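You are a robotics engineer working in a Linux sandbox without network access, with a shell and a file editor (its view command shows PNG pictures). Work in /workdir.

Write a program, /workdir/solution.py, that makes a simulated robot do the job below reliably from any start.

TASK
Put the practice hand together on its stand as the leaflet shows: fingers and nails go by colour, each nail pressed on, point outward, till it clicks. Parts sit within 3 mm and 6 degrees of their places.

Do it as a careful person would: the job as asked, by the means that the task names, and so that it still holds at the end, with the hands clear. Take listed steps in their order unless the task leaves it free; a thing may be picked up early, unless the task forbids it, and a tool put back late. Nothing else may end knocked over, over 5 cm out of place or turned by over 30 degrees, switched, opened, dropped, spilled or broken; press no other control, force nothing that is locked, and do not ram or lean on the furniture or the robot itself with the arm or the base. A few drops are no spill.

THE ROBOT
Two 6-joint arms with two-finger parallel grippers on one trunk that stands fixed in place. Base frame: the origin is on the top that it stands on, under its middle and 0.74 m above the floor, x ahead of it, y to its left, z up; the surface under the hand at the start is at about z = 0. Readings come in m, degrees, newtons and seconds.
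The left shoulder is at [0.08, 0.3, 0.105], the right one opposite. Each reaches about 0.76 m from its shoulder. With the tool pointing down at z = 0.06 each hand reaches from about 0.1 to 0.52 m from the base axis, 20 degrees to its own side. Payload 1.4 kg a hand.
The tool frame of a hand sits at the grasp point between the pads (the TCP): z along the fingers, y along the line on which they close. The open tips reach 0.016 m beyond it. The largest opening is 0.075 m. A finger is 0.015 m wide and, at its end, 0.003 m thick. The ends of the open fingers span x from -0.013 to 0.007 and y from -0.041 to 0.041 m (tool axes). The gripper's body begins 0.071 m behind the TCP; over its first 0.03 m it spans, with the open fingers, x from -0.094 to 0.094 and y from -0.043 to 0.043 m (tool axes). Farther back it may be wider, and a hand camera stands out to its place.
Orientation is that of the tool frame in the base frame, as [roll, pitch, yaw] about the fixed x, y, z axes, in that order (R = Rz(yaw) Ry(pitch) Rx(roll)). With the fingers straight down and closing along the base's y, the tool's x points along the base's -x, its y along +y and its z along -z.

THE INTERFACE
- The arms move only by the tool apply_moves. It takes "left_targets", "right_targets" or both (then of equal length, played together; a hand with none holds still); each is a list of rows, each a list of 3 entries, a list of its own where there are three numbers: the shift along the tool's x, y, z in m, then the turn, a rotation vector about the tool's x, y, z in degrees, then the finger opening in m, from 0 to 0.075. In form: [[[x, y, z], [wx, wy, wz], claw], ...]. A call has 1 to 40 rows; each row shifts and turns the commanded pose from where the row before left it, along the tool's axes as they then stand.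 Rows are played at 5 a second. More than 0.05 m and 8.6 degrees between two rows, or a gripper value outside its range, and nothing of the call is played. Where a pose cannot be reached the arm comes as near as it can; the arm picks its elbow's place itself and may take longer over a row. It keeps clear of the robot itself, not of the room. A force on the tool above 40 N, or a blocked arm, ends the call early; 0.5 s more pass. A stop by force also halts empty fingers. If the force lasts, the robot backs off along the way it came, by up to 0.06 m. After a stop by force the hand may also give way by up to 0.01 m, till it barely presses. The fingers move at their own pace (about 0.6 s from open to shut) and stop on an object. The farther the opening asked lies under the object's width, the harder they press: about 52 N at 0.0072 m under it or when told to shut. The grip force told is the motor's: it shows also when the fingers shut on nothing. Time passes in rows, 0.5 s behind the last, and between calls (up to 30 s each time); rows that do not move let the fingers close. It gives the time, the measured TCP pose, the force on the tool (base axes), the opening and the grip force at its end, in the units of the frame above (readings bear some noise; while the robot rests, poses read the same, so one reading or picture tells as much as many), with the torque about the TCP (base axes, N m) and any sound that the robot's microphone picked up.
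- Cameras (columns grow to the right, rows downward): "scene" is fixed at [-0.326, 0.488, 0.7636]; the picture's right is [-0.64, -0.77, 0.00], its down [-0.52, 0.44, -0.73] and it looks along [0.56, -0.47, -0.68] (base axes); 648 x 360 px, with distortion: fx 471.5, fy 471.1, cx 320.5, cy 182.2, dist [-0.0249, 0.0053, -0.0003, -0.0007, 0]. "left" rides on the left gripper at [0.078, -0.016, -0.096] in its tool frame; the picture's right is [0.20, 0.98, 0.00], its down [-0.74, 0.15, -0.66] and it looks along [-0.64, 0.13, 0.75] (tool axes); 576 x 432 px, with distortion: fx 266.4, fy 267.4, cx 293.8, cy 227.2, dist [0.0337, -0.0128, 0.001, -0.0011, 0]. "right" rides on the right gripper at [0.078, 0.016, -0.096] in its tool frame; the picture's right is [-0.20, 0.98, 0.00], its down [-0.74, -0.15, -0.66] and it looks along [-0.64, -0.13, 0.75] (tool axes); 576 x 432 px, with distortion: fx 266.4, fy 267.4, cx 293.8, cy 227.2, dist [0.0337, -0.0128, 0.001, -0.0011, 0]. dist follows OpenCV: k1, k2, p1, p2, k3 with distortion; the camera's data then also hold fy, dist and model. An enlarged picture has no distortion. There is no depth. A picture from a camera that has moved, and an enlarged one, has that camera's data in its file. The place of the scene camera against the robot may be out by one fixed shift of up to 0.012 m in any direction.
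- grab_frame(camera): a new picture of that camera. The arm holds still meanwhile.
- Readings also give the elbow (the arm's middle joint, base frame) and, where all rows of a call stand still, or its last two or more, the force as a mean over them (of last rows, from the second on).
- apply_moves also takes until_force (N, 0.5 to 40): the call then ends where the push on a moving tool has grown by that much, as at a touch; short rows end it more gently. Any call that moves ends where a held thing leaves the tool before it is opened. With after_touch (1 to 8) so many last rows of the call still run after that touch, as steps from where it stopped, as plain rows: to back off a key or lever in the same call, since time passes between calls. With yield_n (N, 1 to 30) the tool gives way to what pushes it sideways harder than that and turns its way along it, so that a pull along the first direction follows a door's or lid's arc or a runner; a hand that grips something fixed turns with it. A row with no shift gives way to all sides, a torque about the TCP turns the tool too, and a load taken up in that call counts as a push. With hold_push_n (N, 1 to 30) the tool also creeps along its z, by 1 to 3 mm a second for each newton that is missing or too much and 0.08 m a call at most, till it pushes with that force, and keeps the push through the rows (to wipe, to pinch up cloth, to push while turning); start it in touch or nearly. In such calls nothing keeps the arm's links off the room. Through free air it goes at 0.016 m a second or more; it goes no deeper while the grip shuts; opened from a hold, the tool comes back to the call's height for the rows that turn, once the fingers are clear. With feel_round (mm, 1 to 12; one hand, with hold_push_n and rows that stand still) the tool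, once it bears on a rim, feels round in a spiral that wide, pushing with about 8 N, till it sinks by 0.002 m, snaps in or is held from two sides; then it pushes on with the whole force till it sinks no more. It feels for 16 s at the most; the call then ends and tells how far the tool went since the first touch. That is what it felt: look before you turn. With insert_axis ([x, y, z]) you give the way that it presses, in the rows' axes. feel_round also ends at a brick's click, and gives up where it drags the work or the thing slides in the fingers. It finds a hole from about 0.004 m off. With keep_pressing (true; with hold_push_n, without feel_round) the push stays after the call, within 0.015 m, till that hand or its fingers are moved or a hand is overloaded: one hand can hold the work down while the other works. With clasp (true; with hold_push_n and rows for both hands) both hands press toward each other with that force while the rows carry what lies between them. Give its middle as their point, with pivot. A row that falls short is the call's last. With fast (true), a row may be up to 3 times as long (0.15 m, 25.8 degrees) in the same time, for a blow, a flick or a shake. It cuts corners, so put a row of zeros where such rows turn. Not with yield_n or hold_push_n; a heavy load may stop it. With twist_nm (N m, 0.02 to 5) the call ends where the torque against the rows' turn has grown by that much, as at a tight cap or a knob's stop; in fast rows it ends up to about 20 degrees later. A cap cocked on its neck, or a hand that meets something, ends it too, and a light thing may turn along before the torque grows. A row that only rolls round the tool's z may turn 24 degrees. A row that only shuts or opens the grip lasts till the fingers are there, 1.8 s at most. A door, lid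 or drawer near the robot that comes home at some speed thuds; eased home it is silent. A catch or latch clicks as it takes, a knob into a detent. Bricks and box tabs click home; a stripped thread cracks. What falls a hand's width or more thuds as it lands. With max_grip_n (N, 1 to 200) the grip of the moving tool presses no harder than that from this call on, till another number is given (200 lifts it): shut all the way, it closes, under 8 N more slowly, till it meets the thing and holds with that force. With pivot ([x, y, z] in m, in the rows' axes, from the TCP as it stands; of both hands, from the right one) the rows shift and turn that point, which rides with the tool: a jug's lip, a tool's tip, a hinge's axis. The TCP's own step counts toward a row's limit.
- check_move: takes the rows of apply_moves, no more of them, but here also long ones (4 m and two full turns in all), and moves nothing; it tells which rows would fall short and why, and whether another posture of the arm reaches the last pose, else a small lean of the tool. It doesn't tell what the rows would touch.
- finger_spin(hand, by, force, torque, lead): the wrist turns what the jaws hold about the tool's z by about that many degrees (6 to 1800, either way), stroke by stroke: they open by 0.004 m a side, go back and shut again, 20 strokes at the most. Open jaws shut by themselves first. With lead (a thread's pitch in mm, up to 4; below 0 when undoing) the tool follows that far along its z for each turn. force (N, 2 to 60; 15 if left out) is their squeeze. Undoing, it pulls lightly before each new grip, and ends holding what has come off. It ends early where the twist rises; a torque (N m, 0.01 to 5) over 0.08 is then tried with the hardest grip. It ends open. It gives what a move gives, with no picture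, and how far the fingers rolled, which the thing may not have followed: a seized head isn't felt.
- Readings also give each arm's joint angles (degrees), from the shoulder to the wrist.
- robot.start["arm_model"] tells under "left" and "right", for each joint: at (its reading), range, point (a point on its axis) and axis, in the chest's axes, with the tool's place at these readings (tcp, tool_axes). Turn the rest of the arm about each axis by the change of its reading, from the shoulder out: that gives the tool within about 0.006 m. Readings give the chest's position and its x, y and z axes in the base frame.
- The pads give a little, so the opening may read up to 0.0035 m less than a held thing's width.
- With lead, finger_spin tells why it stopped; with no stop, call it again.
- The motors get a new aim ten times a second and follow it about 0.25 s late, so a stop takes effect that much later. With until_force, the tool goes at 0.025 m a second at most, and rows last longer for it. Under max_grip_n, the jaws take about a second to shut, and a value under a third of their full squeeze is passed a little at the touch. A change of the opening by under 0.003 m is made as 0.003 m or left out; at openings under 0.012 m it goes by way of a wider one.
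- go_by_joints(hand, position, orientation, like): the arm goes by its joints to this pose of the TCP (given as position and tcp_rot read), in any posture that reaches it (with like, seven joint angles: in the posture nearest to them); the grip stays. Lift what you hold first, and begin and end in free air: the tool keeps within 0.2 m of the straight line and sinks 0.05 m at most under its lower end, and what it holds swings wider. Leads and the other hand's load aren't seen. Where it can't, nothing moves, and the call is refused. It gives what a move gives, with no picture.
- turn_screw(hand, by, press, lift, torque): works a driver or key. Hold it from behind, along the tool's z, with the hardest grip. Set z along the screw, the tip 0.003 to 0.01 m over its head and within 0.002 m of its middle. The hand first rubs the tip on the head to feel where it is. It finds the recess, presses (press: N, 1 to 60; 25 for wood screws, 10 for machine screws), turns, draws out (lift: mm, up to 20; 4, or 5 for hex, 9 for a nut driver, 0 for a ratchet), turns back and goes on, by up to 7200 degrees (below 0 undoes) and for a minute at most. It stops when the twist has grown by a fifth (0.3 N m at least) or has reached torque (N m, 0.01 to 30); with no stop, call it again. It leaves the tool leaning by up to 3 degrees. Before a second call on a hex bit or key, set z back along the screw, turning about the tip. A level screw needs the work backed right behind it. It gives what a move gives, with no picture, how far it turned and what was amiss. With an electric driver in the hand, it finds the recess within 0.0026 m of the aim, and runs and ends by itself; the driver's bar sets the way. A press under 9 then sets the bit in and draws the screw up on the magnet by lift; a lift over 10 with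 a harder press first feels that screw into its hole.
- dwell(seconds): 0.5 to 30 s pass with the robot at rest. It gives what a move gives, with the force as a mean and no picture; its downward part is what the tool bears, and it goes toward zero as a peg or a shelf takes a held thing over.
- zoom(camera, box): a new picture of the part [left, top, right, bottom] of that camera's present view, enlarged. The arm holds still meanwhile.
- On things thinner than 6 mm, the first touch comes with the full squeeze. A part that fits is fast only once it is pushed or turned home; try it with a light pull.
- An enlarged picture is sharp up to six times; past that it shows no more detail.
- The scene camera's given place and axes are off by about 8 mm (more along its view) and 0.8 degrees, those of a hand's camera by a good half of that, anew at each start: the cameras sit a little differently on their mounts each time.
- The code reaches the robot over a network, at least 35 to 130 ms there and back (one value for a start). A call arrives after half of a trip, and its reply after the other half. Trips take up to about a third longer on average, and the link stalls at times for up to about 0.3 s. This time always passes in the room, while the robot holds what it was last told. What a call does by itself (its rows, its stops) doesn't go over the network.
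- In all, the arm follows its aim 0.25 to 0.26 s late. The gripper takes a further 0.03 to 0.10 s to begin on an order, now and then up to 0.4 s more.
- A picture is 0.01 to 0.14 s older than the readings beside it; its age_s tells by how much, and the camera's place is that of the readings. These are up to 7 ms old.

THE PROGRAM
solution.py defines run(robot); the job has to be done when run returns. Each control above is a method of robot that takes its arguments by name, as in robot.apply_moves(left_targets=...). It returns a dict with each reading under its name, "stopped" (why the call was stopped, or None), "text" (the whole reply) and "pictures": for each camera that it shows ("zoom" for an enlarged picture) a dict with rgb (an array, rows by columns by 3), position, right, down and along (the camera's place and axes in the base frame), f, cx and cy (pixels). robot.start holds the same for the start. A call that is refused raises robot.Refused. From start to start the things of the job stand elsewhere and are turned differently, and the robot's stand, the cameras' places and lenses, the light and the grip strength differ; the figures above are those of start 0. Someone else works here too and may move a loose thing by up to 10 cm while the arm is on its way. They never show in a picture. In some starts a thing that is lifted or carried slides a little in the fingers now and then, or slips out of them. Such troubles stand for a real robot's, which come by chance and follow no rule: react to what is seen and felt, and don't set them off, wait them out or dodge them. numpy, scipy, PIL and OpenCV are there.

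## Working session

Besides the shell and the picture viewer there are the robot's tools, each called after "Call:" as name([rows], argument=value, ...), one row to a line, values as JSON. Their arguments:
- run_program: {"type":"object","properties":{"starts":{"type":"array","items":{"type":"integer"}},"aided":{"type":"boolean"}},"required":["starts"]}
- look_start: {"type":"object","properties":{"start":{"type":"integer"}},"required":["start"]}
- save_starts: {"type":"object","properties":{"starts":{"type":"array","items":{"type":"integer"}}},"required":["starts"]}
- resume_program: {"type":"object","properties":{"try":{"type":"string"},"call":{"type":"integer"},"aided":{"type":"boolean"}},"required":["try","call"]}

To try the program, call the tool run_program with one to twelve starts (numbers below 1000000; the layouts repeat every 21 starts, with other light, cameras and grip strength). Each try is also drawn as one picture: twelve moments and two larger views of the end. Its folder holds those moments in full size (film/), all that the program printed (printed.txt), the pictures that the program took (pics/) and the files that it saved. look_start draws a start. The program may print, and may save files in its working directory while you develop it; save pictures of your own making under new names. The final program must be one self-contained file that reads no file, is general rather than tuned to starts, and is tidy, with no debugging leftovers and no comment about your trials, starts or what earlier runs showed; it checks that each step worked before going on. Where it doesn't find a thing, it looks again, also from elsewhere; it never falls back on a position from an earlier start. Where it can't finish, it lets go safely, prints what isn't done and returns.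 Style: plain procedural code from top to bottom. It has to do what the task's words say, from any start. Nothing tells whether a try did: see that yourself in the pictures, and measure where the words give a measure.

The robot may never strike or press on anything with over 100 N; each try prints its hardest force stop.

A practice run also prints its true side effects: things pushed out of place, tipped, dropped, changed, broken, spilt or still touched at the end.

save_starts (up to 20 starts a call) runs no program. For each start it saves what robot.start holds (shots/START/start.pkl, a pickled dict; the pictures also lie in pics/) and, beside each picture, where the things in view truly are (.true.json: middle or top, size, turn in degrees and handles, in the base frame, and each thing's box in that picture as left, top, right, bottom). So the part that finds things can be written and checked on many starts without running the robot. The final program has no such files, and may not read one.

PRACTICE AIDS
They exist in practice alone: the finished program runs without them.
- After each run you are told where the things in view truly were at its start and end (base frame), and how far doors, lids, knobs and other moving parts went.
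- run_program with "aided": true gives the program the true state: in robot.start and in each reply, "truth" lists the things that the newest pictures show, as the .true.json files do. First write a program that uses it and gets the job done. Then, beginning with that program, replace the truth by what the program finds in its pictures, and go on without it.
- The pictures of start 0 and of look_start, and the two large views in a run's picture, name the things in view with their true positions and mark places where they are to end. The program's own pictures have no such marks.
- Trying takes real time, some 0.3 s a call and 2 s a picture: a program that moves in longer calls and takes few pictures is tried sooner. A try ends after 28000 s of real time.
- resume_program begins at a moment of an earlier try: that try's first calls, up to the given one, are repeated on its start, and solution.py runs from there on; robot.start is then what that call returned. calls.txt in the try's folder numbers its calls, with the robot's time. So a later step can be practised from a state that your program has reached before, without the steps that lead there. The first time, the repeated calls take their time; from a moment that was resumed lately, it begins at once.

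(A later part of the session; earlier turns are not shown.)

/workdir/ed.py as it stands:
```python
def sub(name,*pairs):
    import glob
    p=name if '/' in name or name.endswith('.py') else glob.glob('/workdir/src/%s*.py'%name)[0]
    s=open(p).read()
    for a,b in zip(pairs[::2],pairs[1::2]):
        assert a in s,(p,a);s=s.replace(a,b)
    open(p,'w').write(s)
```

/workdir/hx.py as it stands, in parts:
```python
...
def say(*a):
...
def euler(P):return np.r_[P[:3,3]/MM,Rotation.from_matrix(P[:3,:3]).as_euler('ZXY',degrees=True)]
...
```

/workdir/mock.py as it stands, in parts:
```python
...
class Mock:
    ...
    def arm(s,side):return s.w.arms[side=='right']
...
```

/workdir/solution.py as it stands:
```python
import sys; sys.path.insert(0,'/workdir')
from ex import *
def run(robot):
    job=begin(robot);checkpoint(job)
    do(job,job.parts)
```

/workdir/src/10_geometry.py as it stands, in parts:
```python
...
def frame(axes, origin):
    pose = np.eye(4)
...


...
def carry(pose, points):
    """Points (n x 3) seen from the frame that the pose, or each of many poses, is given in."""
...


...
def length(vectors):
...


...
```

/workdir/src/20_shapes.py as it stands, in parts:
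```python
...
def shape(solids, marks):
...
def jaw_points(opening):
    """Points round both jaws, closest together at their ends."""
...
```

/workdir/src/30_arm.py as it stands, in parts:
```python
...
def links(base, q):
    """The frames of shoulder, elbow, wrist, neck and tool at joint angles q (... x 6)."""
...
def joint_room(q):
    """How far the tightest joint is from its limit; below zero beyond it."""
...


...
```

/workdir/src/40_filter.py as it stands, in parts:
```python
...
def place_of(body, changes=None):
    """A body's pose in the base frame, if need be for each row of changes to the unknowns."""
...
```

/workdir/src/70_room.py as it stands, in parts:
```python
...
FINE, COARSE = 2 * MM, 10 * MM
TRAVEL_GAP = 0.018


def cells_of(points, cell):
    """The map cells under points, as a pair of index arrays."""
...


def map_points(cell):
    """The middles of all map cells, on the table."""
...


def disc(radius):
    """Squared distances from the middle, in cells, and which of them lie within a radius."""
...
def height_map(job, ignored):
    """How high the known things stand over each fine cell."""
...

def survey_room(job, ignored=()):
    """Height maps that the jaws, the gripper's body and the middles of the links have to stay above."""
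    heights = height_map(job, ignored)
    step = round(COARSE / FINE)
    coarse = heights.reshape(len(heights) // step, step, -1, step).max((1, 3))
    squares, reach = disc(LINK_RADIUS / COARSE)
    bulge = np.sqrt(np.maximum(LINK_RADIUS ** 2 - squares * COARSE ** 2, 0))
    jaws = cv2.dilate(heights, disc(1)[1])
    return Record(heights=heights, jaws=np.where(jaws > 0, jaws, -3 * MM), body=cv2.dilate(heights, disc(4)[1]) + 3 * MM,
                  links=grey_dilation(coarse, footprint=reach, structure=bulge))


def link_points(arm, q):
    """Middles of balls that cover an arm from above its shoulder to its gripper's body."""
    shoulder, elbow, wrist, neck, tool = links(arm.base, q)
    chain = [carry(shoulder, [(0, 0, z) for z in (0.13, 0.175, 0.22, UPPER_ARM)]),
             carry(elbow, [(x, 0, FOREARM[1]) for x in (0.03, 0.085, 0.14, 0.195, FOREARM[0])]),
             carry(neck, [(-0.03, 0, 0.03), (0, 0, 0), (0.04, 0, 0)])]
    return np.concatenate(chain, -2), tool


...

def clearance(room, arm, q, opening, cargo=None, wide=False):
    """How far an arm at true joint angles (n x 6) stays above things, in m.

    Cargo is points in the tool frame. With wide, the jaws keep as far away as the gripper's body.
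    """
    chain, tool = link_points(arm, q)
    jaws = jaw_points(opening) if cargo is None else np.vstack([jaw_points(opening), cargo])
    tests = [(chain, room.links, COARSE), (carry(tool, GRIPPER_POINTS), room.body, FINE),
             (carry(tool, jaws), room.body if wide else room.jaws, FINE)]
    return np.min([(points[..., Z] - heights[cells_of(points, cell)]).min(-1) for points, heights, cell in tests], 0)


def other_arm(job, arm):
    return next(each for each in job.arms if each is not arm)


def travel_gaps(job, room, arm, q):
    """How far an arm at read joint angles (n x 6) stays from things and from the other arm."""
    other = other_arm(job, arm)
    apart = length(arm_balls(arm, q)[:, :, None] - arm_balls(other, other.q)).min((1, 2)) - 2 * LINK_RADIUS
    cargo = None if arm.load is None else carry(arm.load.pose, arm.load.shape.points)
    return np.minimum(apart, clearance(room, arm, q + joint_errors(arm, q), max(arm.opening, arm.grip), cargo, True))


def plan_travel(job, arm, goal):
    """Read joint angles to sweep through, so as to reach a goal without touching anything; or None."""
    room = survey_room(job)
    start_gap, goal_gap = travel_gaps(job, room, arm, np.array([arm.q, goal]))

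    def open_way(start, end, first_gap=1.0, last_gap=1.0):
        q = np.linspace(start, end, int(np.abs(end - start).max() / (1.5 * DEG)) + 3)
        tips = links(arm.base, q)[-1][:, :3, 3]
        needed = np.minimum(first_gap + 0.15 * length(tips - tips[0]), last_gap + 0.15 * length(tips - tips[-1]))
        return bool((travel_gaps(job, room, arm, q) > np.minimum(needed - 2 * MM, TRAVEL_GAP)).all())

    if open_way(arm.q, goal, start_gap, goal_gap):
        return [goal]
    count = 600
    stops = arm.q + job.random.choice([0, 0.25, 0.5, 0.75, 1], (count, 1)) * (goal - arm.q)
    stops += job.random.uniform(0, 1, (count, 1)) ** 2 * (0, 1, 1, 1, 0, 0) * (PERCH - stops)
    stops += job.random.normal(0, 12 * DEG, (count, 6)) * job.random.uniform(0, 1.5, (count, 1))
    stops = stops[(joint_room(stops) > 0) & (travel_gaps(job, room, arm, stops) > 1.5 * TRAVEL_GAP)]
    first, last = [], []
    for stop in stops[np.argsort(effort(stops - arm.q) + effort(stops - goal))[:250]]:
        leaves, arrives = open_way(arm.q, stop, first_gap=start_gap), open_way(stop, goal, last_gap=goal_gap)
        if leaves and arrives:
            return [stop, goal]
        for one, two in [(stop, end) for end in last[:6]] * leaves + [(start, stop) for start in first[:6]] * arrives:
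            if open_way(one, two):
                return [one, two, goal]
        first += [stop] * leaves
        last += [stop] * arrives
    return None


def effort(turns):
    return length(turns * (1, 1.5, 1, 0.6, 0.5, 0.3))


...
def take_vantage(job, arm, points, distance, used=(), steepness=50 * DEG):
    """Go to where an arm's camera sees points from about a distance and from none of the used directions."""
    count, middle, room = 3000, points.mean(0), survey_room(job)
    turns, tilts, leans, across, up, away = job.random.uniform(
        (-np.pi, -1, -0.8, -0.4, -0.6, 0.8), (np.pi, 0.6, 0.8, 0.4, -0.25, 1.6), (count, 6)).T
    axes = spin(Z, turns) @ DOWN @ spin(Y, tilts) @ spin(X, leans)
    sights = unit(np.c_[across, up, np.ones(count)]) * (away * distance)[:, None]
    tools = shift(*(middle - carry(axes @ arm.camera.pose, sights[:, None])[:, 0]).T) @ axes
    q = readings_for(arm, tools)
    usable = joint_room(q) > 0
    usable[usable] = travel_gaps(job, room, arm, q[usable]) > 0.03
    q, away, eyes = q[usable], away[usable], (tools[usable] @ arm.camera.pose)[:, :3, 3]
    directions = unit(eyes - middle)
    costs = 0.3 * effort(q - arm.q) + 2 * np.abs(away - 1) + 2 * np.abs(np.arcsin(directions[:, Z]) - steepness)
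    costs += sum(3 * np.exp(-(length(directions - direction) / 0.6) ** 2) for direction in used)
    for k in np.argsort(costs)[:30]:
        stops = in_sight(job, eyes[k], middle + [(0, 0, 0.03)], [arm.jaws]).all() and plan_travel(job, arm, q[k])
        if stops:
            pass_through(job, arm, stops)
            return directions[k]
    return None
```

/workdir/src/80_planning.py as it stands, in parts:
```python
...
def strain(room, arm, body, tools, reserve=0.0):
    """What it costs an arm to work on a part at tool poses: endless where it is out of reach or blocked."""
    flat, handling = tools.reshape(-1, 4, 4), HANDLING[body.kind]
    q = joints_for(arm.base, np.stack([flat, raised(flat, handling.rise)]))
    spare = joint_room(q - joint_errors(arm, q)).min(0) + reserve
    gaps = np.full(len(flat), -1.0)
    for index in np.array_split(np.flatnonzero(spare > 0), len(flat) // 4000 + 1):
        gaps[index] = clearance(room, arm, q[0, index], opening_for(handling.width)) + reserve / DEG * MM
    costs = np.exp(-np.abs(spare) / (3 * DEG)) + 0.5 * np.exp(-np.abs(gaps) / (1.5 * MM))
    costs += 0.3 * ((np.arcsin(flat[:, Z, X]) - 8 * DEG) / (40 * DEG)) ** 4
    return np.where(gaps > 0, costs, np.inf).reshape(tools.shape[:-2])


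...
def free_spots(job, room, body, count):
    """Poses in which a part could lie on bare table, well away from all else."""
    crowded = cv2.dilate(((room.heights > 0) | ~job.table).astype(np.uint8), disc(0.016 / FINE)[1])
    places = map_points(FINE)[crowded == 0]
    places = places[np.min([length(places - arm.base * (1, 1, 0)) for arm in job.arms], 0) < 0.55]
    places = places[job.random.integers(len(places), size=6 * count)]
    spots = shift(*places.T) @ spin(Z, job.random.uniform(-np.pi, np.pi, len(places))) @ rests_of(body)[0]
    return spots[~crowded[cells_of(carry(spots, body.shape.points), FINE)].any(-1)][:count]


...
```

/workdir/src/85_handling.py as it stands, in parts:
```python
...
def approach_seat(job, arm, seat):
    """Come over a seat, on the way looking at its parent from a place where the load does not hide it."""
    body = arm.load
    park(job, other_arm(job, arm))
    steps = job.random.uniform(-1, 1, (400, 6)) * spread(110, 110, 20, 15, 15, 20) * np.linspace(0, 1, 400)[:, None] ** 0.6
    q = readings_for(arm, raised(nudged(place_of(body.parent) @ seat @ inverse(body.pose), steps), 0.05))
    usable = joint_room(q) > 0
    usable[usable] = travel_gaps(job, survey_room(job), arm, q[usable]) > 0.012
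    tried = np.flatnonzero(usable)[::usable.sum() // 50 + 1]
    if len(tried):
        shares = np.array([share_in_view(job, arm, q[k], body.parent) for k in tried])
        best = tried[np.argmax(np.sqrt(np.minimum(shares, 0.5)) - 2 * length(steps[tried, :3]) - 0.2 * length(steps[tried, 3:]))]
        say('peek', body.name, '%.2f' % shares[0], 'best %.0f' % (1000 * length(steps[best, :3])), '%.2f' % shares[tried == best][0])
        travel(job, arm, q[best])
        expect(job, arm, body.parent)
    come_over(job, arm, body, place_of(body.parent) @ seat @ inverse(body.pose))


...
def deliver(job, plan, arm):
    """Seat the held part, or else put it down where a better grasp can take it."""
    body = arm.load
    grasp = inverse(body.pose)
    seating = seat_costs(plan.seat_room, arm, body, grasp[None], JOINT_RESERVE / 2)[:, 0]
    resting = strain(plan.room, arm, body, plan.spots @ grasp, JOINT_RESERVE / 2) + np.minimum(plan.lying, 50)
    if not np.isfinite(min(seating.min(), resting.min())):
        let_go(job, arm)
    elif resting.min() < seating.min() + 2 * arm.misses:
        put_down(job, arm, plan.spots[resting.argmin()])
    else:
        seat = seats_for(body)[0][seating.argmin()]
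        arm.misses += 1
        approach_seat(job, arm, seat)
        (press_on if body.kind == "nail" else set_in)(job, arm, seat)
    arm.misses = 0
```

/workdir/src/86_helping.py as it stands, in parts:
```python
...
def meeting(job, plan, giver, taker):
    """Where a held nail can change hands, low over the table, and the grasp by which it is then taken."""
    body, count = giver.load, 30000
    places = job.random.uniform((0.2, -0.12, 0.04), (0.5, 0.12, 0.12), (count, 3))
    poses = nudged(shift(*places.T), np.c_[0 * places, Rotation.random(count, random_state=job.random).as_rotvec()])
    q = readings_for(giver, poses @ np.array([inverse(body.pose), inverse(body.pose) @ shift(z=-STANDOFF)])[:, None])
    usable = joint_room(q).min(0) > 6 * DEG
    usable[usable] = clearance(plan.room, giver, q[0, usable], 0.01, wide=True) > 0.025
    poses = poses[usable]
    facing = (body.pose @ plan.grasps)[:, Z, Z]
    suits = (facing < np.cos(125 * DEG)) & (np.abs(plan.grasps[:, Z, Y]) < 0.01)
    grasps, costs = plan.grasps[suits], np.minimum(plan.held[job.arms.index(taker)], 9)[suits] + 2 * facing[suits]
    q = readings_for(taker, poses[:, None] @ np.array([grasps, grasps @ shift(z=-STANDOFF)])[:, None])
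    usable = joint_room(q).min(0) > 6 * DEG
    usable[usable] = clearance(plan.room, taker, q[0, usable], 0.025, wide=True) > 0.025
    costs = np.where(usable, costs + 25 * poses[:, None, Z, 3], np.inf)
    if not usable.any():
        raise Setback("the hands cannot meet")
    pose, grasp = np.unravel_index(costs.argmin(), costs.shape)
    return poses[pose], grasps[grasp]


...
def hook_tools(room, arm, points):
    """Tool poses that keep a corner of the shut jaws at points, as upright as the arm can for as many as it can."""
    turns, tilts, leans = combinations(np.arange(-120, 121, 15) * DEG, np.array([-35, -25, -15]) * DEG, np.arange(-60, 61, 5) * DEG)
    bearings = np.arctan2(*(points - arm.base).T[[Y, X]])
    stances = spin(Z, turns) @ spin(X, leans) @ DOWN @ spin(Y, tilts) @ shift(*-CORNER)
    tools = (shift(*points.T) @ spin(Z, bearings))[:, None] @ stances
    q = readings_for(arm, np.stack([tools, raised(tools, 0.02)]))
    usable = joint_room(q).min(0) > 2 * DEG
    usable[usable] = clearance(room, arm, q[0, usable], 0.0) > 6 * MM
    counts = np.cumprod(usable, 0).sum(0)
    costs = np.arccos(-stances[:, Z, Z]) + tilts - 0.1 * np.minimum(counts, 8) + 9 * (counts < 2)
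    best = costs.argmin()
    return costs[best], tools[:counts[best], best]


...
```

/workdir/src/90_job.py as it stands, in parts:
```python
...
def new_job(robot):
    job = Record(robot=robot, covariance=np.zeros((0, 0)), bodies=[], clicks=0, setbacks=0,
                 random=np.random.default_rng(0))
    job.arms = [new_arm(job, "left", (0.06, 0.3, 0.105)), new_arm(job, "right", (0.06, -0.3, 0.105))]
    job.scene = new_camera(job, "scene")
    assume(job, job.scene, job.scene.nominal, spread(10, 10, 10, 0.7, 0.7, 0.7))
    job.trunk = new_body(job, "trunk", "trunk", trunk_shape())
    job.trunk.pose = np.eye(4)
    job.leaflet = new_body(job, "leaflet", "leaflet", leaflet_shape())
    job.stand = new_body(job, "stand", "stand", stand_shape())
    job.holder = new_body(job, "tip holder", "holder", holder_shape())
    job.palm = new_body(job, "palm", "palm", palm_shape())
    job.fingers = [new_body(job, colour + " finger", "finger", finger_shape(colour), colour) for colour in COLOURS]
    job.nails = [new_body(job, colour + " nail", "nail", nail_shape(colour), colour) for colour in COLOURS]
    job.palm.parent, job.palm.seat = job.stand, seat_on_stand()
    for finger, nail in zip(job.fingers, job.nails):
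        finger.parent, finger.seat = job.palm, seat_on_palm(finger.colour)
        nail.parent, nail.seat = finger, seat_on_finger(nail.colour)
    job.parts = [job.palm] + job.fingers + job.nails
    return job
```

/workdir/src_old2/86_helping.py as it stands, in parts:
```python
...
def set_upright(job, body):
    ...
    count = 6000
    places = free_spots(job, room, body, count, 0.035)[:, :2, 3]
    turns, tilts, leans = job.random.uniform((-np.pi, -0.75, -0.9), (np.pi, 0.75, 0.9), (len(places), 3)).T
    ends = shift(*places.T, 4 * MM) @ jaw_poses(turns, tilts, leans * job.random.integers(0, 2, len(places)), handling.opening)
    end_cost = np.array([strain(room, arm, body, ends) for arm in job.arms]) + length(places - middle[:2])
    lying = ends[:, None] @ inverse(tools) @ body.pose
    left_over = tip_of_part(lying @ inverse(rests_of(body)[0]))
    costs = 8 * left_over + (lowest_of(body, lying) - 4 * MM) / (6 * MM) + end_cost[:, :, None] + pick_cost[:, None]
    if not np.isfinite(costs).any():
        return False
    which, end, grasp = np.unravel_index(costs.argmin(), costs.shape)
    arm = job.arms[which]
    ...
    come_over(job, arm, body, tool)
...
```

```bash
cd /workdir && python3 - <<'E'
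from ed import sub
s=open('src/70_room.py').read()
a=s.index("def survey_room");b=s.index("def link_points")
s=s[:a]+'''def survey_room(job, ignored=()):
    """Height maps that the jaws, the gripper's body and the middles of the links have to stay above.

    The wary ones keep more distance from tall things.
    """
    heights = np.maximum(height_map(job, ignored), np.where(job.known, 0, UNKNOWN_HEIGHT).astype(np.float32))
    step = round(COARSE / FINE)
    squares, reach = disc(LINK_RADIUS / COARSE)
    bulge = np.sqrt(np.maximum(LINK_RADIUS ** 2 - squares * COARSE ** 2, 0))
    jaws = cv2.dilate(heights, disc(1)[1])
    room = Record(heights=heights, jaws=np.where(jaws > 0, jaws, -3 * MM), body=[], links=[])
    for level in (heights, np.maximum(heights, cv2.dilate(heights * (heights > 0.04), disc(0.02 / FINE)[1]))):
        room.body.append(cv2.dilate(level, disc(4)[1]) + 3 * MM)
        coarse = level.reshape(len(level) // step, step, -1, step).max((1, 3))
        room.links.append(grey_dilation(coarse, footprint=reach, structure=bulge))
    return room


'''+s[b:]
a=s.index("def clearance");b=s.index("def other_arm")
s=s[:a]+'''def clearance(room, arm, q, opening, cargo=None, wide=False):
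    """How far an arm at true joint angles (n x 6) stays above things, in m: plainly, and warily (2 x n).

    Cargo is points in the tool frame. With wide, the jaws keep as far away as the gripper's body.
    """
    chain, tool = link_points(arm, q)
    jaws = jaw_points(opening) if cargo is None else np.vstack([jaw_points(opening), cargo])
    tests = [(chain, room.links, COARSE), (carry(tool, GRIPPER_POINTS), room.body, FINE),
             (carry(tool, jaws), room.body if wide else [room.jaws] * 2, FINE)]
    tests = [(points[..., Z], maps, cells_of(points, cell)) for points, maps, cell in tests]
    return np.min([[(levels - heights[cells]).min(-1) for heights in maps] for levels, maps, cells in tests], 0)


'''+s[b:]
a=s.index("def plan_travel");b=s.index("def effort")
s=s[:a]+'''def plan_travel(job, arm, goal):
    """Read joint angles to sweep through, so as to reach a goal without touching anything; or None."""
    room, ends = survey_room(job), np.array([arm.q, goal])
    end_tips, end_gaps = links(arm.base, ends)[-1][:, :3, 3], travel_gaps(job, room, arm, ends)

    def open_way(start, end):
        """The gap may shrink toward the two ends of the whole way, as far as it is small there."""
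        q = np.linspace(start, end, int(np.abs(end - start).max() / (1.5 * DEG)) + 3)
        away = length(links(arm.base, q)[-1][:, None, :3, 3] - end_tips)
        needed = np.minimum((end_gaps[..., None, :] + 0.15 * away).min(-1) - 2 * MM, TRAVEL_GAP)
        needed[1] = np.where(((away < 0.08) & (end_gaps[1] < end_gaps[0])).any(-1), -1, needed[1])
        return bool((travel_gaps(job, room, arm, q) > needed).all())

    if open_way(*ends):
        return [goal]
    count = 1000
    stops = arm.q + job.random.choice([0, 0, 0.25, 0.5, 0.75, 1, 1], (count, 1)) * (goal - arm.q)
    stops += job.random.uniform(0, 1, (count, 1)) ** 2 * (0, 1, 1, 1, 0, 0) * (PERCH - stops)
    stops += job.random.normal(0, 12 * DEG, (count, 6)) * job.random.uniform(0, 1.5, (count, 1))
    stops = stops[(joint_room(stops) > 0) & (travel_gaps(job, room, arm, stops)[0] > TRAVEL_GAP)]
    trees = [[[end]] for end in ends]
    for stop in stops[np.argsort(effort(stops - arm.q) + effort(stops - goal))[:400]]:
        joins = []
        for tree in trees:
            nearest = sorted(tree[1:], key=lambda way: effort(way[-1] - stop))[:2]
            joins.append(next((way for way in tree[:1] + nearest if open_way(way[-1], stop)), None))
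            tree += [joins[-1] + [stop]] if joins[-1] else []
        if all(joins):
            return joins[0][1:] + [stop] + joins[1][::-1]
    return None


'''+s[b:]
open('src/70_room.py','w').write(s)
sub('70','TRAVEL_GAP = 0.018','TRAVEL_GAP = 0.018\nUNKNOWN_HEIGHT = 0.27','stays from things and from the other arm."""','stays from things and from the other arm (2 x n)."""',
'travel_gaps(job, room, arm, q[usable]) > 0.03','travel_gaps(job, room, arm, q[usable])[1] > 0.03')
sub('80','''    gaps = np.full(len(flat), -1.0)''','''    gaps = np.full((2, len(flat)), -1.0)''','gaps[index] = clearance','gaps[:, index] = clearance',
'0.5 * np.exp(-np.abs(gaps) / (1.5 * MM))','0.5 * np.exp(-np.abs(gaps[0]) / (1.5 * MM)) + (gaps[1] < 0)','np.where(gaps > 0, costs','np.where(gaps[0] > 0, costs',
'''    places = map_points(FINE)[crowded == 0]
''','''    crowded |= cv2.distanceTransform((room.heights < 0.04).astype(np.uint8), cv2.DIST_L2, 5) * FINE < 0.07
    places = map_points(FINE)[crowded == 0]
''')
sub('85','travel_gaps(job, survey_room(job), arm, q[usable]) > 0.012','travel_gaps(job, survey_room(job), arm, q[usable])[0] > 0.012',
'''+ np.minimum(plan.lying, 50)
''','''+ np.minimum(plan.lying, 50)
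    resting += 2 * length(plan.spots[:, :3, 3] - place_of(body)[:3, 3])
    say('deliver', euler(grasp), 'seat', seating.min().round(1), 'rest', resting.min().round(1), plan.spots[resting.argmin(), :2, 3] * 1000)
''')
sub('86','wide=True) > 0.025','wide=True)[1] > 0.025','q[0, usable], 0.0) > 6 * MM','q[0, usable], 0.0)[0] > 6 * MM',
'np.minimum(plan.held[job.arms.index(taker)], 9)[suits]','plan.held[job.arms.index(taker)][suits]','if not usable.any():\n        raise','if not np.isfinite(costs).any():\n        raise')
sub('90','''    job.arms = [''','''    job.known = np.ones(map_points(FINE).shape[:2], bool)
    job.arms = [''')
E
python3 mock.py 20 1; grep -v "] fit\|snap\|guesses" v/mock/log20.txt | sed -n '/DONE red nail/,$p' | cut -c1-170 | head -32; grep -h SETBACK v/mock/log{1,20}.txt | head
```

```text
20 calls 447 robot s 400 cpu 21 +++++++++++
1 calls 536 robot s 487 cpu 28 +++++++++++
[226] DONE red nail TRUE off [ 0.  0.  0. -0.] tilt 24
[226] CHECKPOINT 252
[226] advance yellow nail [-248.4  138.   -13.5  -23.7   -4.8   22.5] seated False clicked False T [ 209. -341.    6.] yaw 135 tilt 24
[226] pick right [   0.    -9.    13.8  -90.     0.  -144. ] cost 1.3
[238] shut 15.0 T [ 209. -341.    6.] yaw 135 tilt 24
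[239] deliver [  -0.1   -9.    13.8  -90.1    0.1 -143.8] seat inf rest 1.5 [ 291. -175.]
[244] advance yellow nail [-129.3   -0.9  -13.7  -23.8    3.3  -15.5] seated False clicked False T [ 290.9 -174.9    5.9] yaw 96 tilt 24
[244] pick left [   0.     0.1   15.1   90.     0.  -171. ] cost 0.1
[258] shut 15.0 T [ 290.9 -174.9    5.9] yaw 96 tilt 24
[259] deliver [   0.2    0.1   15.1   89.9   -0.1 -171. ] seat 0.0 rest 1.2 [ 297. -153.]
[259] peek yellow nail 0.64 best 0 0.64
[267] pressed 0 0 True settled 0.0 depth 0.0 [ 0.3 -0.1  5.1 -0.1 -0.5 -0. ] TRUE off [ 0.3 -0.1  5.1 -0. ] tilt 24
[268] advance yellow nail [ 0.  -0.1  0.3 -0.   0.   0. ] seated True clicked True T [243.6 -56.3  21.5] yaw 112 tilt 24
[268] DONE yellow nail TRUE off [0. 0. 0. 0.] tilt 24
[268] CHECKPOINT 305
[285] identified green nail [ 348.1 -144.1    6.   -30.     0.   170. ] T [ 348. -144.    6.] yaw -29 tilt 170
[285] advance green nail [-142.  -108.    -3.9  154.8   81.3  -13.5] seated False clicked False T [ 348. -144.    6.] yaw -29 tilt 170
[292] shut 2.0 T [ 348. -144.    6.] yaw -29 tilt 170
[308] shut 15.0 T [401.1 -53.1 117.1] yaw -170 tilt 170
[311] deliver [   0.1  -10.    12.7  -90.    -0.2 -135.2] seat inf rest 1.6 [397. 141.]
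[324] advance green nail [ 135.7 -179.5  -13.7  -15.3   24.1 -113.1] seated False clicked False T [396.9 140.8   5.9] yaw -20 tilt 170
[324] pick left [   0.     0.1   15.1   90.     0.  -171. ] cost 0.1
[334] shut 15.0 T [396.9 140.8   5.9] yaw -20 tilt 170
[335] deliver [  -0.2   -0.    15.1   90.1    0.1 -171. ] seat 0.0 rest 1.3 [423. 199.]
[335] peek green nail 0.64 best 0 0.64
[353] pressed 0 0 True settled 0.0 depth 0.0 [ 0.2  0.   4.8  0.1 -0.6 -0. ] TRUE off [0.2 0.  4.8 0. ] tilt 170
[355] advance green nail [-0.  -0.1  0.3 -0.   0.  -0. ] seated True clicked True T [223.2 -13.8  21.5] yaw 94 tilt 170
[355] DONE green nail TRUE off [0. 0. 0. 0.] tilt 170
[355] CHECKPOINT 378
[355] advance blue nail [-217.2  -45.7  -13.5   -7.8   31.8 -149.3] seated False clicked False T [ 240. -191.    6.] yaw -75 tilt 24
[355] pick right [  0.   -1.4  14.7  90.    0.  180. ] cost 0.1
[369] shut 15.0 T [ 240. -191.    6.] yaw -75 tilt 24
```

```bash
cd /workdir && wc -l src/*.py *.py && cat src/00* src/10* src/20* src/30*
```

```text
   128 src/10_geometry.py
   170 src/20_shapes.py
    92 src/30_arm.py
   120 src/40_filter.py
   248 src/50_seeing.py
   148 src/60_moving.py
   181 src/70_room.py
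    26 src/75_finding.py
   135 src/80_planning.py
   224 src/85_handling.py
   113 src/86_helping.py
    50 src/90_job.py
    62 src/95_run.py
    34 ba1.py
     4 build.py
    39 cal1.py
    56 cal2.py
    15 col1.py
    41 core.py
   107 dev.py
     7 ed.py
    52 ex.py
     8 g1.py
    57 g2.py
    92 hx.py
    22 kin.py
    65 lab.py
    13 ls2.py
    14 ls_truth.py
    38 m_fing.py
    45 m_nail.py
    54 m_nail2.py
    31 m_palm.py
    24 m_palm2.py
    17 m_stand.py
    63 mock.py
    14 mont.py
    21 off.py
    18 r_fing.py
    37 refine.py
     5 solution.py
    30 sv1.py
    15 t1.py
    21 t2.py
    17 t3.py
    17 t4.py
     8 t5.py
  2798 total
"""Put the practice hand together on its stand: palm, then fingers, then nails.

Poses are 4x4 matrices in metres. One Kalman filter holds the arms' joint errors, the
cameras' mounts and the poses of all things; every picture of a known shape refines it.
"""
from types import SimpleNamespace as Record

import cv2
import numpy as np
from scipy.interpolate import PchipInterpolator
from scipy.ndimage import grey_dilation
from scipy.spatial import ConvexHull
from scipy.spatial.transform import Rotation

MM = 0.001
DEG = np.pi / 180
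X, Y, Z = 0, 1, 2
UP = np.array([0.0, 0.0, 1.0])


class Setback(Exception):
    """A step did not go as planned. The job looks again and goes on from what it finds."""


# ---------------------------------------------------------------- geometry

def shift(x=0.0, y=0.0, z=0.0):
    x, y, z = np.broadcast_arrays(x, y, z)
    pose = np.tile(np.eye(4), x.shape + (1, 1))
    pose[..., :3, 3] = np.stack([x, y, z], -1)
    return pose


def spin(axis, angle):
    angle = np.asarray(angle, float)
    pose = np.tile(np.eye(4), angle.shape + (1, 1))
    a, b = (axis + 1) % 3, (axis + 2) % 3
    pose[..., a, a] = pose[..., b, b] = np.cos(angle)
    pose[..., b, a] = np.sin(angle)
    pose[..., a, b] = -pose[..., b, a]
    return pose


def frame(axes, origin):
    pose = np.eye(4)
    pose[:3, :3], pose[:3, 3] = axes, origin
    return pose


def inverse(pose):
    return np.linalg.inv(pose)


def carry(pose, points):
    """Points (n x 3) seen from the frame that the pose, or each of many poses, is given in."""
    return np.asarray(points, float) @ np.swapaxes(pose[..., :3, :3], -1, -2) + pose[..., None, :3, 3]


def nudged(pose, step):
    """The pose shifted and turned about its own origin by a six-vector in the outer axes."""
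    step = np.asarray(step, float)
    turn = Rotation.from_rotvec(step[..., 3:].reshape(-1, 3)).as_matrix().reshape(step.shape[:-1] + (3, 3))
    result = pose + np.zeros(step.shape[:-1] + (4, 4))
    result[..., :3, :3] = turn @ pose[..., :3, :3]
    result[..., :3, 3] += step[..., :3]
    return result


def step_between(start, end):
    """The six-vector that nudges start into end."""
    turn = end[..., :3, :3] @ np.swapaxes(start[..., :3, :3], -1, -2)
    turn = Rotation.from_matrix(turn.reshape(-1, 3, 3)).as_rotvec().reshape(turn.shape[:-2] + (3,))
    return np.concatenate([end[..., :3, 3] - start[..., :3, 3], turn], -1)


def raised(pose, height):
    return shift(z=height) @ pose


def heading(pose):
    """How far the pose's y axis is turned from the base's y axis, seen from above."""
    return np.arctan2(-pose[..., 0, 1], pose[..., 1, 1])


def length(vectors):
    return np.linalg.norm(vectors, axis=-1)


def unit(vectors):
    return vectors / np.maximum(length(vectors), 1e-12)[..., None]


def combinations(*ranges):
    return [values.ravel() for values in np.meshgrid(*ranges, indexing="ij")]


def ring(x, y, z, radius, count=20):
    angles = np.arange(count) * 2 * np.pi / count
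    return np.c_[x + radius * np.cos(angles), y + radius * np.sin(angles), np.full(count, z)]


def box(xs, ys, zs):
    return np.stack(combinations(xs, ys, zs), -1).astype(float)


def prism(corners, bottom, top):
    return np.array([(x, y, z) for x, y in np.asarray(corners)[:, :2] for z in (bottom, top)], float)


def solid(corners):
    """The faces of the convex hull of corners in mm, as rows of outward normal and offset in m."""
    return np.unique(ConvexHull(np.asarray(corners) * MM).equations.round(6), axis=0)


def gap_to(faces, points):
    """About how far points lie outside a solid; below zero inside it."""
    return (points @ faces[:, :3].T + faces[:, 3]).max(-1)


def hides(faces, eye, points, margin):
    """Whether a solid, grown by margin, lies between the eye and each point."""
    start = faces[:, :3] @ eye + faces[:, 3] - margin
    slope = (points - eye) @ faces[:, :3].T
    reach = -start / np.where(np.abs(slope) < 1e-12, 1e-12, slope)
    enters = np.where(slope < 0, reach, 0).max(-1)
    leaves = np.where(slope >= 0, reach, np.inf).min(-1)
    return (enters < leaves) & (enters < 1)


# ---------------------------------------------------------------- shapes
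# Sizes in this section are in mm. A shape has solids, for sight lines and clearance, and
# marks: convex outlines that show in a picture as a step of a known tone.

COLOURS = ("red", "yellow", "green", "blue", "purple")
TONES = {"red": (2, -1, -1), "yellow": (1, 1, -2), "green": (-3, 2, 1), "blue": (-1, 0, 1),
         "purple": (1, -2, 1), "skin": (3, -1, -2), "dark": (-1, -1, -1), "bright": (1, 1, 1)}

PLATE_TOP = 12
PIN_TOP = 29
PIN_MIDDLE = (8.5, -40.0)
HOLES = (-19.05, 19.05)
PALM_TOP = 20.8
WRIST_WIDTH = 47.9
DOTS = {"red": (-33.07, -1.42, 20.0), "yellow": (-26.41, 42.43, 19.75), "green": (-8.05, 47.83, 21.5),
        "blue": (9.97, 45.11, 21.55), "purple": (26.10, 35.71, 20.15)}
SOCKETS = {"red": (-45.2, 4.97, 62.2), "yellow": (-31.77, 55.55, 22.2), "green": (-9.13, 61.6, 4.5),
           "blue": (13.03, 58.64, -12.8), "purple": (33.43, 47.48, -32.0)}
SLOT_PLACES = {"red": 45.6, "yellow": 65.5, "green": 74.9, "blue": 67.9, "purple": 51.5}
FINGER_WIDTHS = {"red": 17.6, "yellow": 17.1, "green": 17.2, "blue": 17.1, "purple": 16.0}
BED_TOP = 9
TAB_MIDDLE = -3.5
TAB_DEPTH = 5.8
TAB_WIDTH = 3


def mark(corners, tone, count, noise=0.1, keep=None):
    return Record(corners=np.asarray(corners, float) * MM, tone=unit(np.array(TONES[tone], float)),
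                  count=count, noise=noise * MM, keep=keep)


def shape(solids, marks):
    parts = [np.asarray(part, float) * MM for part in solids]
    corners = np.vstack(parts)
    size = length(np.ptp(corners, axis=0))
    filled = np.vstack([start + share * (part - start) for part in parts for start in part[::max(len(part) // 6, 1)]
                        for share in (0.25, 0.5, 0.75, 1)])
    filled = filled[np.argsort(filled[:, Z], kind="stable")]
    spaced = np.unique(np.round(filled / (size / 9)), axis=0, return_index=True)[1]
    return Record(solids=[solid(part) for part in solids], parts=parts, marks=marks,
                  corners=corners[ConvexHull(corners).vertices], points=filled[spaced])


def middle_of(body):
    return (body.shape.corners.min(0) + body.shape.corners.max(0)) / 2


def stand_shape():
    rim = np.vstack([ring(x, y, 0, 20) for x in (-87.5, 87.5) for y in (-106.5, 106.5)])
    plate = prism(rim, 0, PLATE_TOP - 0.5)
    x, y = PIN_MIDDLE
    pins = [box((x - 3.5, x + 3.5), (y + at - 3.5, y + at + 3.5), (PLATE_TOP, PIN_TOP - 2)) for at in HOLES]
    heads = [np.vstack([ring(x, y + at, PIN_TOP, 2.6), ring(x, y + at, PIN_TOP - 1.5, 4)]) for at in HOLES]
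    return shape([plate] + pins, [mark(plate, "dark", 200, 0.6)] + [mark(head, "bright", 16, 0.3) for head in heads])


def holder_shape():
    plate = box((-110, 110), (-22, 22), (0, 5))
    posts = [box((x - 4.5, x + 4.5), (-11, 4), (5, 20)) for x in range(-88, 89, 44)]
    return shape([plate] + posts, [mark(plate, "bright", 80, 0.6)])


def leaflet_shape():
    """A card folded like a tent, with its print toward -y."""
    return shape([[(x, y, z) for x in (-210, 210) for y, z in ((-96.5, 0), (96.5, 0), (-3, 265), (3, 265))]], [])


def trunk_shape():
    """The robot's post, and the foot and plate of each arm."""
    feet = [prism(ring(60, y, 0, 45), 0, 110) for y in (-300, 300)]
    plates = [box((20, 100), (y - 102, y + 102), (0, 20)) for y in (-300, 300)]
    return shape([prism(ring(0, 0, 0, 24), 0, 900), prism(ring(0, 0, 0, 46), 0, 60)] + feet + plates, [])


def palm_shape(width=WRIST_WIDTH):
    """The palm is soft: it is as much narrower as its wrist is squeezed."""
    wrist = box((-22.3, 22.3), (-74.5, -30), (0, 18))
    back = prism([(23, -33), (33, -21), (41, 46), (32, 57), (10, 67), (-14, 68), (-39, 58), (-40, 22), (-23, -33)], 0, 18)
    heel = prism([(-23, -33), (-57, 4), (-51, 14), (-40, 22), (0, 0)], 0, 18)
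    squeeze = (min(width / WRIST_WIDTH, 1), 1, 1)
    dots = [mark(ring(*DOTS[colour], 4.06) * squeeze, colour, 16) for colour in COLOURS]
    holes = [mark(ring(0, y, PALM_TOP, 4.68) * squeeze, "dark", 16, 0.2) for y in HOLES]
    return shape([part * squeeze for part in (wrist, back, heel)], dots + holes)


def finger_section(y, width, top, insets):
    levels = (0, 0.08, 0.25, 0.5, 0.7, 0.85, 0.95, 1)
    return [(side * (width / 2 - inset), y, level * top) for level, inset in zip(levels, insets) for side in (-1, 1)]


def finger_shape(colour):
    """The origin lies under the ball's middle, with y toward the tip."""
    slot = SLOT_PLACES[colour]
    levels = ((0, 3.5), (2, 5.5), (5, 6), (8, 6.25), (10, 6.35), (11.9, 6.15), (13.9, 5.3), (15.2, 3.2), (15.9, 0.5))
    ball = np.vstack([ring(0, 0, z, radius, 24) for z, radius in levels])
    neck = box((-4.1, 4.1), (4, 16), (0, 12))
    rounded, flat = (2.5, 1, 0.2, 0, 0.45, 1.8, 3.3, 4.5), (2.2, 1.4, 0.55, 0, 0, 0, 0, 1.9)
    body = finger_section(16, FINGER_WIDTHS[colour], 16.3, rounded) + finger_section(slot - 10.5, 16.7, 16.3, rounded)
    nose = ((-10.5, 16), (3, 16.2), (7, 14.9), (9.5, 12.3), (11.3, 4.8))
    tip = [corner for y, width in nose for corner in finger_section(slot + y, width, BED_TOP, flat)]
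    return shape([ball, neck, body, tip], [
        mark(ball, colour, 32, 0.15, lambda at: at[:, Y] < 3.5 * MM),
        mark(box((-2, 2), (slot - 4.72, slot + 4.72), (BED_TOP,)), "dark", 28),
        mark(body, "skin", 40, 0.25, lambda at: np.abs(at[:, Y] / MM - (slot + 5.5) / 2) < (slot - 30) / 2),
        mark(tip, "skin", 40, 0.15, lambda at: at[:, Y] > (slot - 9) * MM)])


def nail_shell(steps, arcs):
    """Points on a nail's shell. The origin is the middle of its rim, with y toward the point."""
    stations = (0, 0.04, 0.12, 0.3, 0.55, 0.75, 0.9, 1)
    half_widths = (2.32, 5.04, 6.94, 7.65, 7.67, 7.01, 5.47, 2.65)
    heights = (2.7, 4.91, 5.96, 6.37, 6.06, 5.73, 4.97, 2.97)
    along = (1 - np.cos(np.linspace(0, np.pi, steps)))[:, None] / 2
    around = np.linspace(-np.pi / 2, np.pi / 2, arcs)
    x = PchipInterpolator(stations, half_widths)(along) * np.sin(around)
    z = PchipInterpolator(stations, heights)(along) * np.abs(np.cos(around)) ** 0.65
    return np.stack(np.broadcast_arrays(x, 27.7 * (along - 0.5), z), -1).reshape(-1, 3)


def nail_shape(colour):
    tab = box((-TAB_WIDTH / 2, TAB_WIDTH / 2), (TAB_MIDDLE - 4.2, TAB_MIDDLE + 4.2), (-TAB_DEPTH, 0))
    return shape([nail_shell(7, 5), tab], [mark(nail_shell(19, 13), colour, 72, 0.12)])


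def seat_on_stand():
    return shift(PIN_MIDDLE[X] * MM, PIN_MIDDLE[Y] * MM, PLATE_TOP * MM)


def seat_on_palm(colour):
    x, y, angle = SOCKETS[colour]
    return shift(x * MM, y * MM) @ spin(Z, angle * DEG)


def seat_on_finger(colour):
    return shift(0, (SLOT_PLACES[colour] - TAB_MIDDLE) * MM, BED_TOP * MM)


# A jaw's outline in the tool frame, as x, distance from its inner face, and z: down the outer
# edge on the camera's side, round the tip, and back up the slanted edge.
JAW_OUTLINE = np.array([(7.77, 15.38, -34), (7.48, 10.52, -22), (7.24, 7.13, -13.25), (6.93, 5.52, -3),
                        (7.07, 2.33, 13.96), (6, 0, 14.47), (-5.2, -0.19, 13.74), (-26.9, 0.54, -11),
                        (-48.35, 2.11, -35)])
JAW_SLICES = ((14.3, -5, 2.3), (-3, -20, 5.5), (-13, -29, 7.2), (-34, -48, 15.4), (-71, -80, 24))
JAW_FRONT = 7.2
TIP = np.array([0, 0, 15.5]) * MM
CORNER = np.array([JAW_FRONT - 1, 0, 14.5]) * MM
WIDE_OPEN = 0.075
HOUSING = box((-94, 6), (-43, 43), (-130, -71))
GRIPPER_POINTS = np.vstack([box(np.linspace(-94, 6, 7), np.linspace(-45, 45, 7), (-71,)),
                            box((-94, -69, -44, -19, 6), (-45, -22, 0, 22, 45), (-105,)),
                            box((30, 55), (-20, 0, 20), (-110,)), box((72, 94), (-38, -19, 0, 19, 38), (-74,)),
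                            box((110,), (-38, -19, 0, 19, 38), (-92, -115))]) * MM


def jaw_solids(opening):
    """The gripper's housing, and each jaw as a stack of wedges."""
    return [solid(HOUSING)] + [solid([(x, side * (opening / 2 / MM + y), z) for z, back, thick in pair
                                      for x in (back, JAW_FRONT) for y in (0, thick)])
                               for side in (-1, 1) for pair in zip(JAW_SLICES, JAW_SLICES[1:])]


def jaw_points(opening):
    """Points round both jaws, closest together at their ends."""
    depths, backs, thicknesses = np.array(JAW_SLICES[::-1], float).T
    levels = ((TIP[Z] / MM, 4), (11.5, 2), (7, 3), (2, 2), (-4, 3), (-12, 2), (-22, 3), (-34, 2), (-52, 3))
    points = [(x, side * (opening / 2 / MM + y), z) for z, count in levels
              for x in np.linspace(np.interp(z, depths, backs), JAW_FRONT, count)
              for y in (0, np.interp(z, depths, thicknesses)) for side in (-1, 1)]
    return np.array(points) * MM

# ---------------------------------------------------------------- arm model

UPPER_ARM = 0.264
FOREARM = (0.245, 0.06)
WRIST = 0.074
SHOULDER_OUT = 0.02
FLANGE = spin(Y, np.pi / 2) @ shift(0.044, 0, 0.1663)
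JOINT_LOW = np.array([-140, -22, 24, -84, -82, -114]) * DEG
JOINT_HIGH = np.array([140, 105, 142, 84, 82, 114]) * DEG
JOINT_RESERVE = 3 * DEG
LOOKOUT = np.array([0, -10, 70, 80, 0, 0]) * DEG
PERCH = np.array([0, -10, 48, 80, 0, 0]) * DEG
DOWN = spin(Y, np.pi)
LINK_RADIUS = 0.05
STIFFNESS = np.array([80, 80, 80, 10, 10, 10])
# Link masses in kg, the joints' give in radians per N m, and their usual errors and friction bands.
MASSES = (1.47, 0.98, 0.47, 0.40, 0.5)
GIVE = np.array([0, 0.16, 0.08, 0.7, 0.4, 0]) * DEG
BIAS_SPREAD = np.array([0.8, 1.4, 1.4, 1.6, 1.5, 2.5]) * DEG
USUAL_BIAS = np.array([0, -1.3, 0.5, -0.6, 0, 0]) * DEG
SLACK_SPREAD = np.array([0.08, 0.04, 0.05, 0.1, 0.1, 0.25]) * DEG
FRICTION_BAND = np.array([0.22, 0.45, 0.28, 0.2, 0.35, 0.35]) * DEG
BASE_PLAY = 0.14 * DEG


def links(base, q):
    """The frames of shoulder, elbow, wrist, neck and tool at joint angles q (... x 6)."""
    q = np.moveaxis(np.asarray(q), -1, 0)
    shoulder = shift(*base) @ spin(Z, q[0]) @ shift(SHOULDER_OUT) @ spin(Y, q[1])
    elbow = shoulder @ shift(z=UPPER_ARM) @ spin(Y, q[2] - np.pi / 2)
    wrist = elbow @ shift(FOREARM[0], 0, FOREARM[1]) @ spin(Y, q[3])
    neck = wrist @ shift(WRIST) @ spin(Z, -q[4])
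    return shoulder, elbow, wrist, neck, neck @ spin(X, q[5]) @ FLANGE


def joints_for(base, tool):
    """Joint angles that put the tool at a pose, or at each of many; NaN where it is too far."""
    neck = tool @ inverse(FLANGE)
    out = neck[..., :3, 3] - base
    swing = np.arctan2(out[..., Y], out[..., X])
    axes = spin(Z, -swing) @ neck
    pitch = np.arctan2(-axes[..., 2, 0], axes[..., 0, 0])
    pitch = np.where(pitch < -np.pi / 2, pitch + 2 * np.pi, pitch)
    radius = length(out[..., :2]) - SHOULDER_OUT - WRIST * np.cos(pitch)
    height = out[..., Z] + WRIST * np.sin(pitch)
    forearm = np.hypot(*FOREARM)
    cosine = (radius ** 2 + height ** 2 - UPPER_ARM ** 2 - forearm ** 2) / (2 * UPPER_ARM * forearm)
    bend = np.where(np.abs(cosine) < 1, np.arccos(np.clip(cosine, -1, 1)), np.nan)
    lean = np.arctan2(radius, height) - np.arctan2(forearm * np.sin(bend), UPPER_ARM + forearm * np.cos(bend))
    elbow = bend + np.arctan2(FOREARM[1], FOREARM[0])
    return np.stack([swing, lean, elbow, pitch + np.pi / 2 - lean - elbow,
                     np.arcsin(np.clip(-axes[..., 1, 0], -1, 1)),
                     np.arctan2(-axes[..., 1, 2], axes[..., 1, 1])], -1)


def joint_room(q):
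    """How far the tightest joint is from its limit; below zero beyond it."""
    return np.nan_to_num(np.minimum(q - JOINT_LOW, JOINT_HIGH - q).min(-1), nan=-1.0)


def droop(base, q):
    """How far each joint gives under the arm's own weight."""
    shoulder, elbow, wrist, neck, tool = links(base, q)
    places = [pose[..., :3, 3] for pose in (shoulder, elbow, wrist, neck)]
    middles = [(places[0] + places[1]) / 2, (places[1] + places[2]) / 2, 0.2 * places[2] + 0.8 * places[3],
               places[3] + 0.01 * tool[..., :3, Z], places[3] + 0.08 * tool[..., :3, Z]]
    axes = [shoulder[..., :3, Y]] * 3 + [-neck[..., :3, Z]]
    torques = np.zeros(np.shape(q))
    for joint, (place, axis) in enumerate(zip(places, axes)):
        lever = sum(mass * (middle - place) for mass, middle in zip(MASSES[joint:], middles[joint:]))
        torques[..., joint + 1] = (np.cross(lever, (0, 0, -9.81)) * axis).sum(-1)
    return torques * GIVE


def joint_errors(arm, q, errors=None):
    """True minus read joint angles. An arm's errors are its six biases, six slacks and its base's play."""
    errors = arm.errors if errors is None else errors
    total = errors[..., :6] + errors[..., 6:12] + droop(arm.base, q)
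    total[..., 0] += errors[..., 12] * arm.play
    return total


def tool_pose(arm, errors=None):
    return links(arm.base, arm.q + joint_errors(arm, arm.q, errors))[-1]


def readings_for(arm, tool):
    """What the joints have to read for the tool truly to be at a pose."""
    q = joints_for(arm.base, tool)
    return q - joint_errors(arm, q)
cat: 'src/00*': No such file or directory
```

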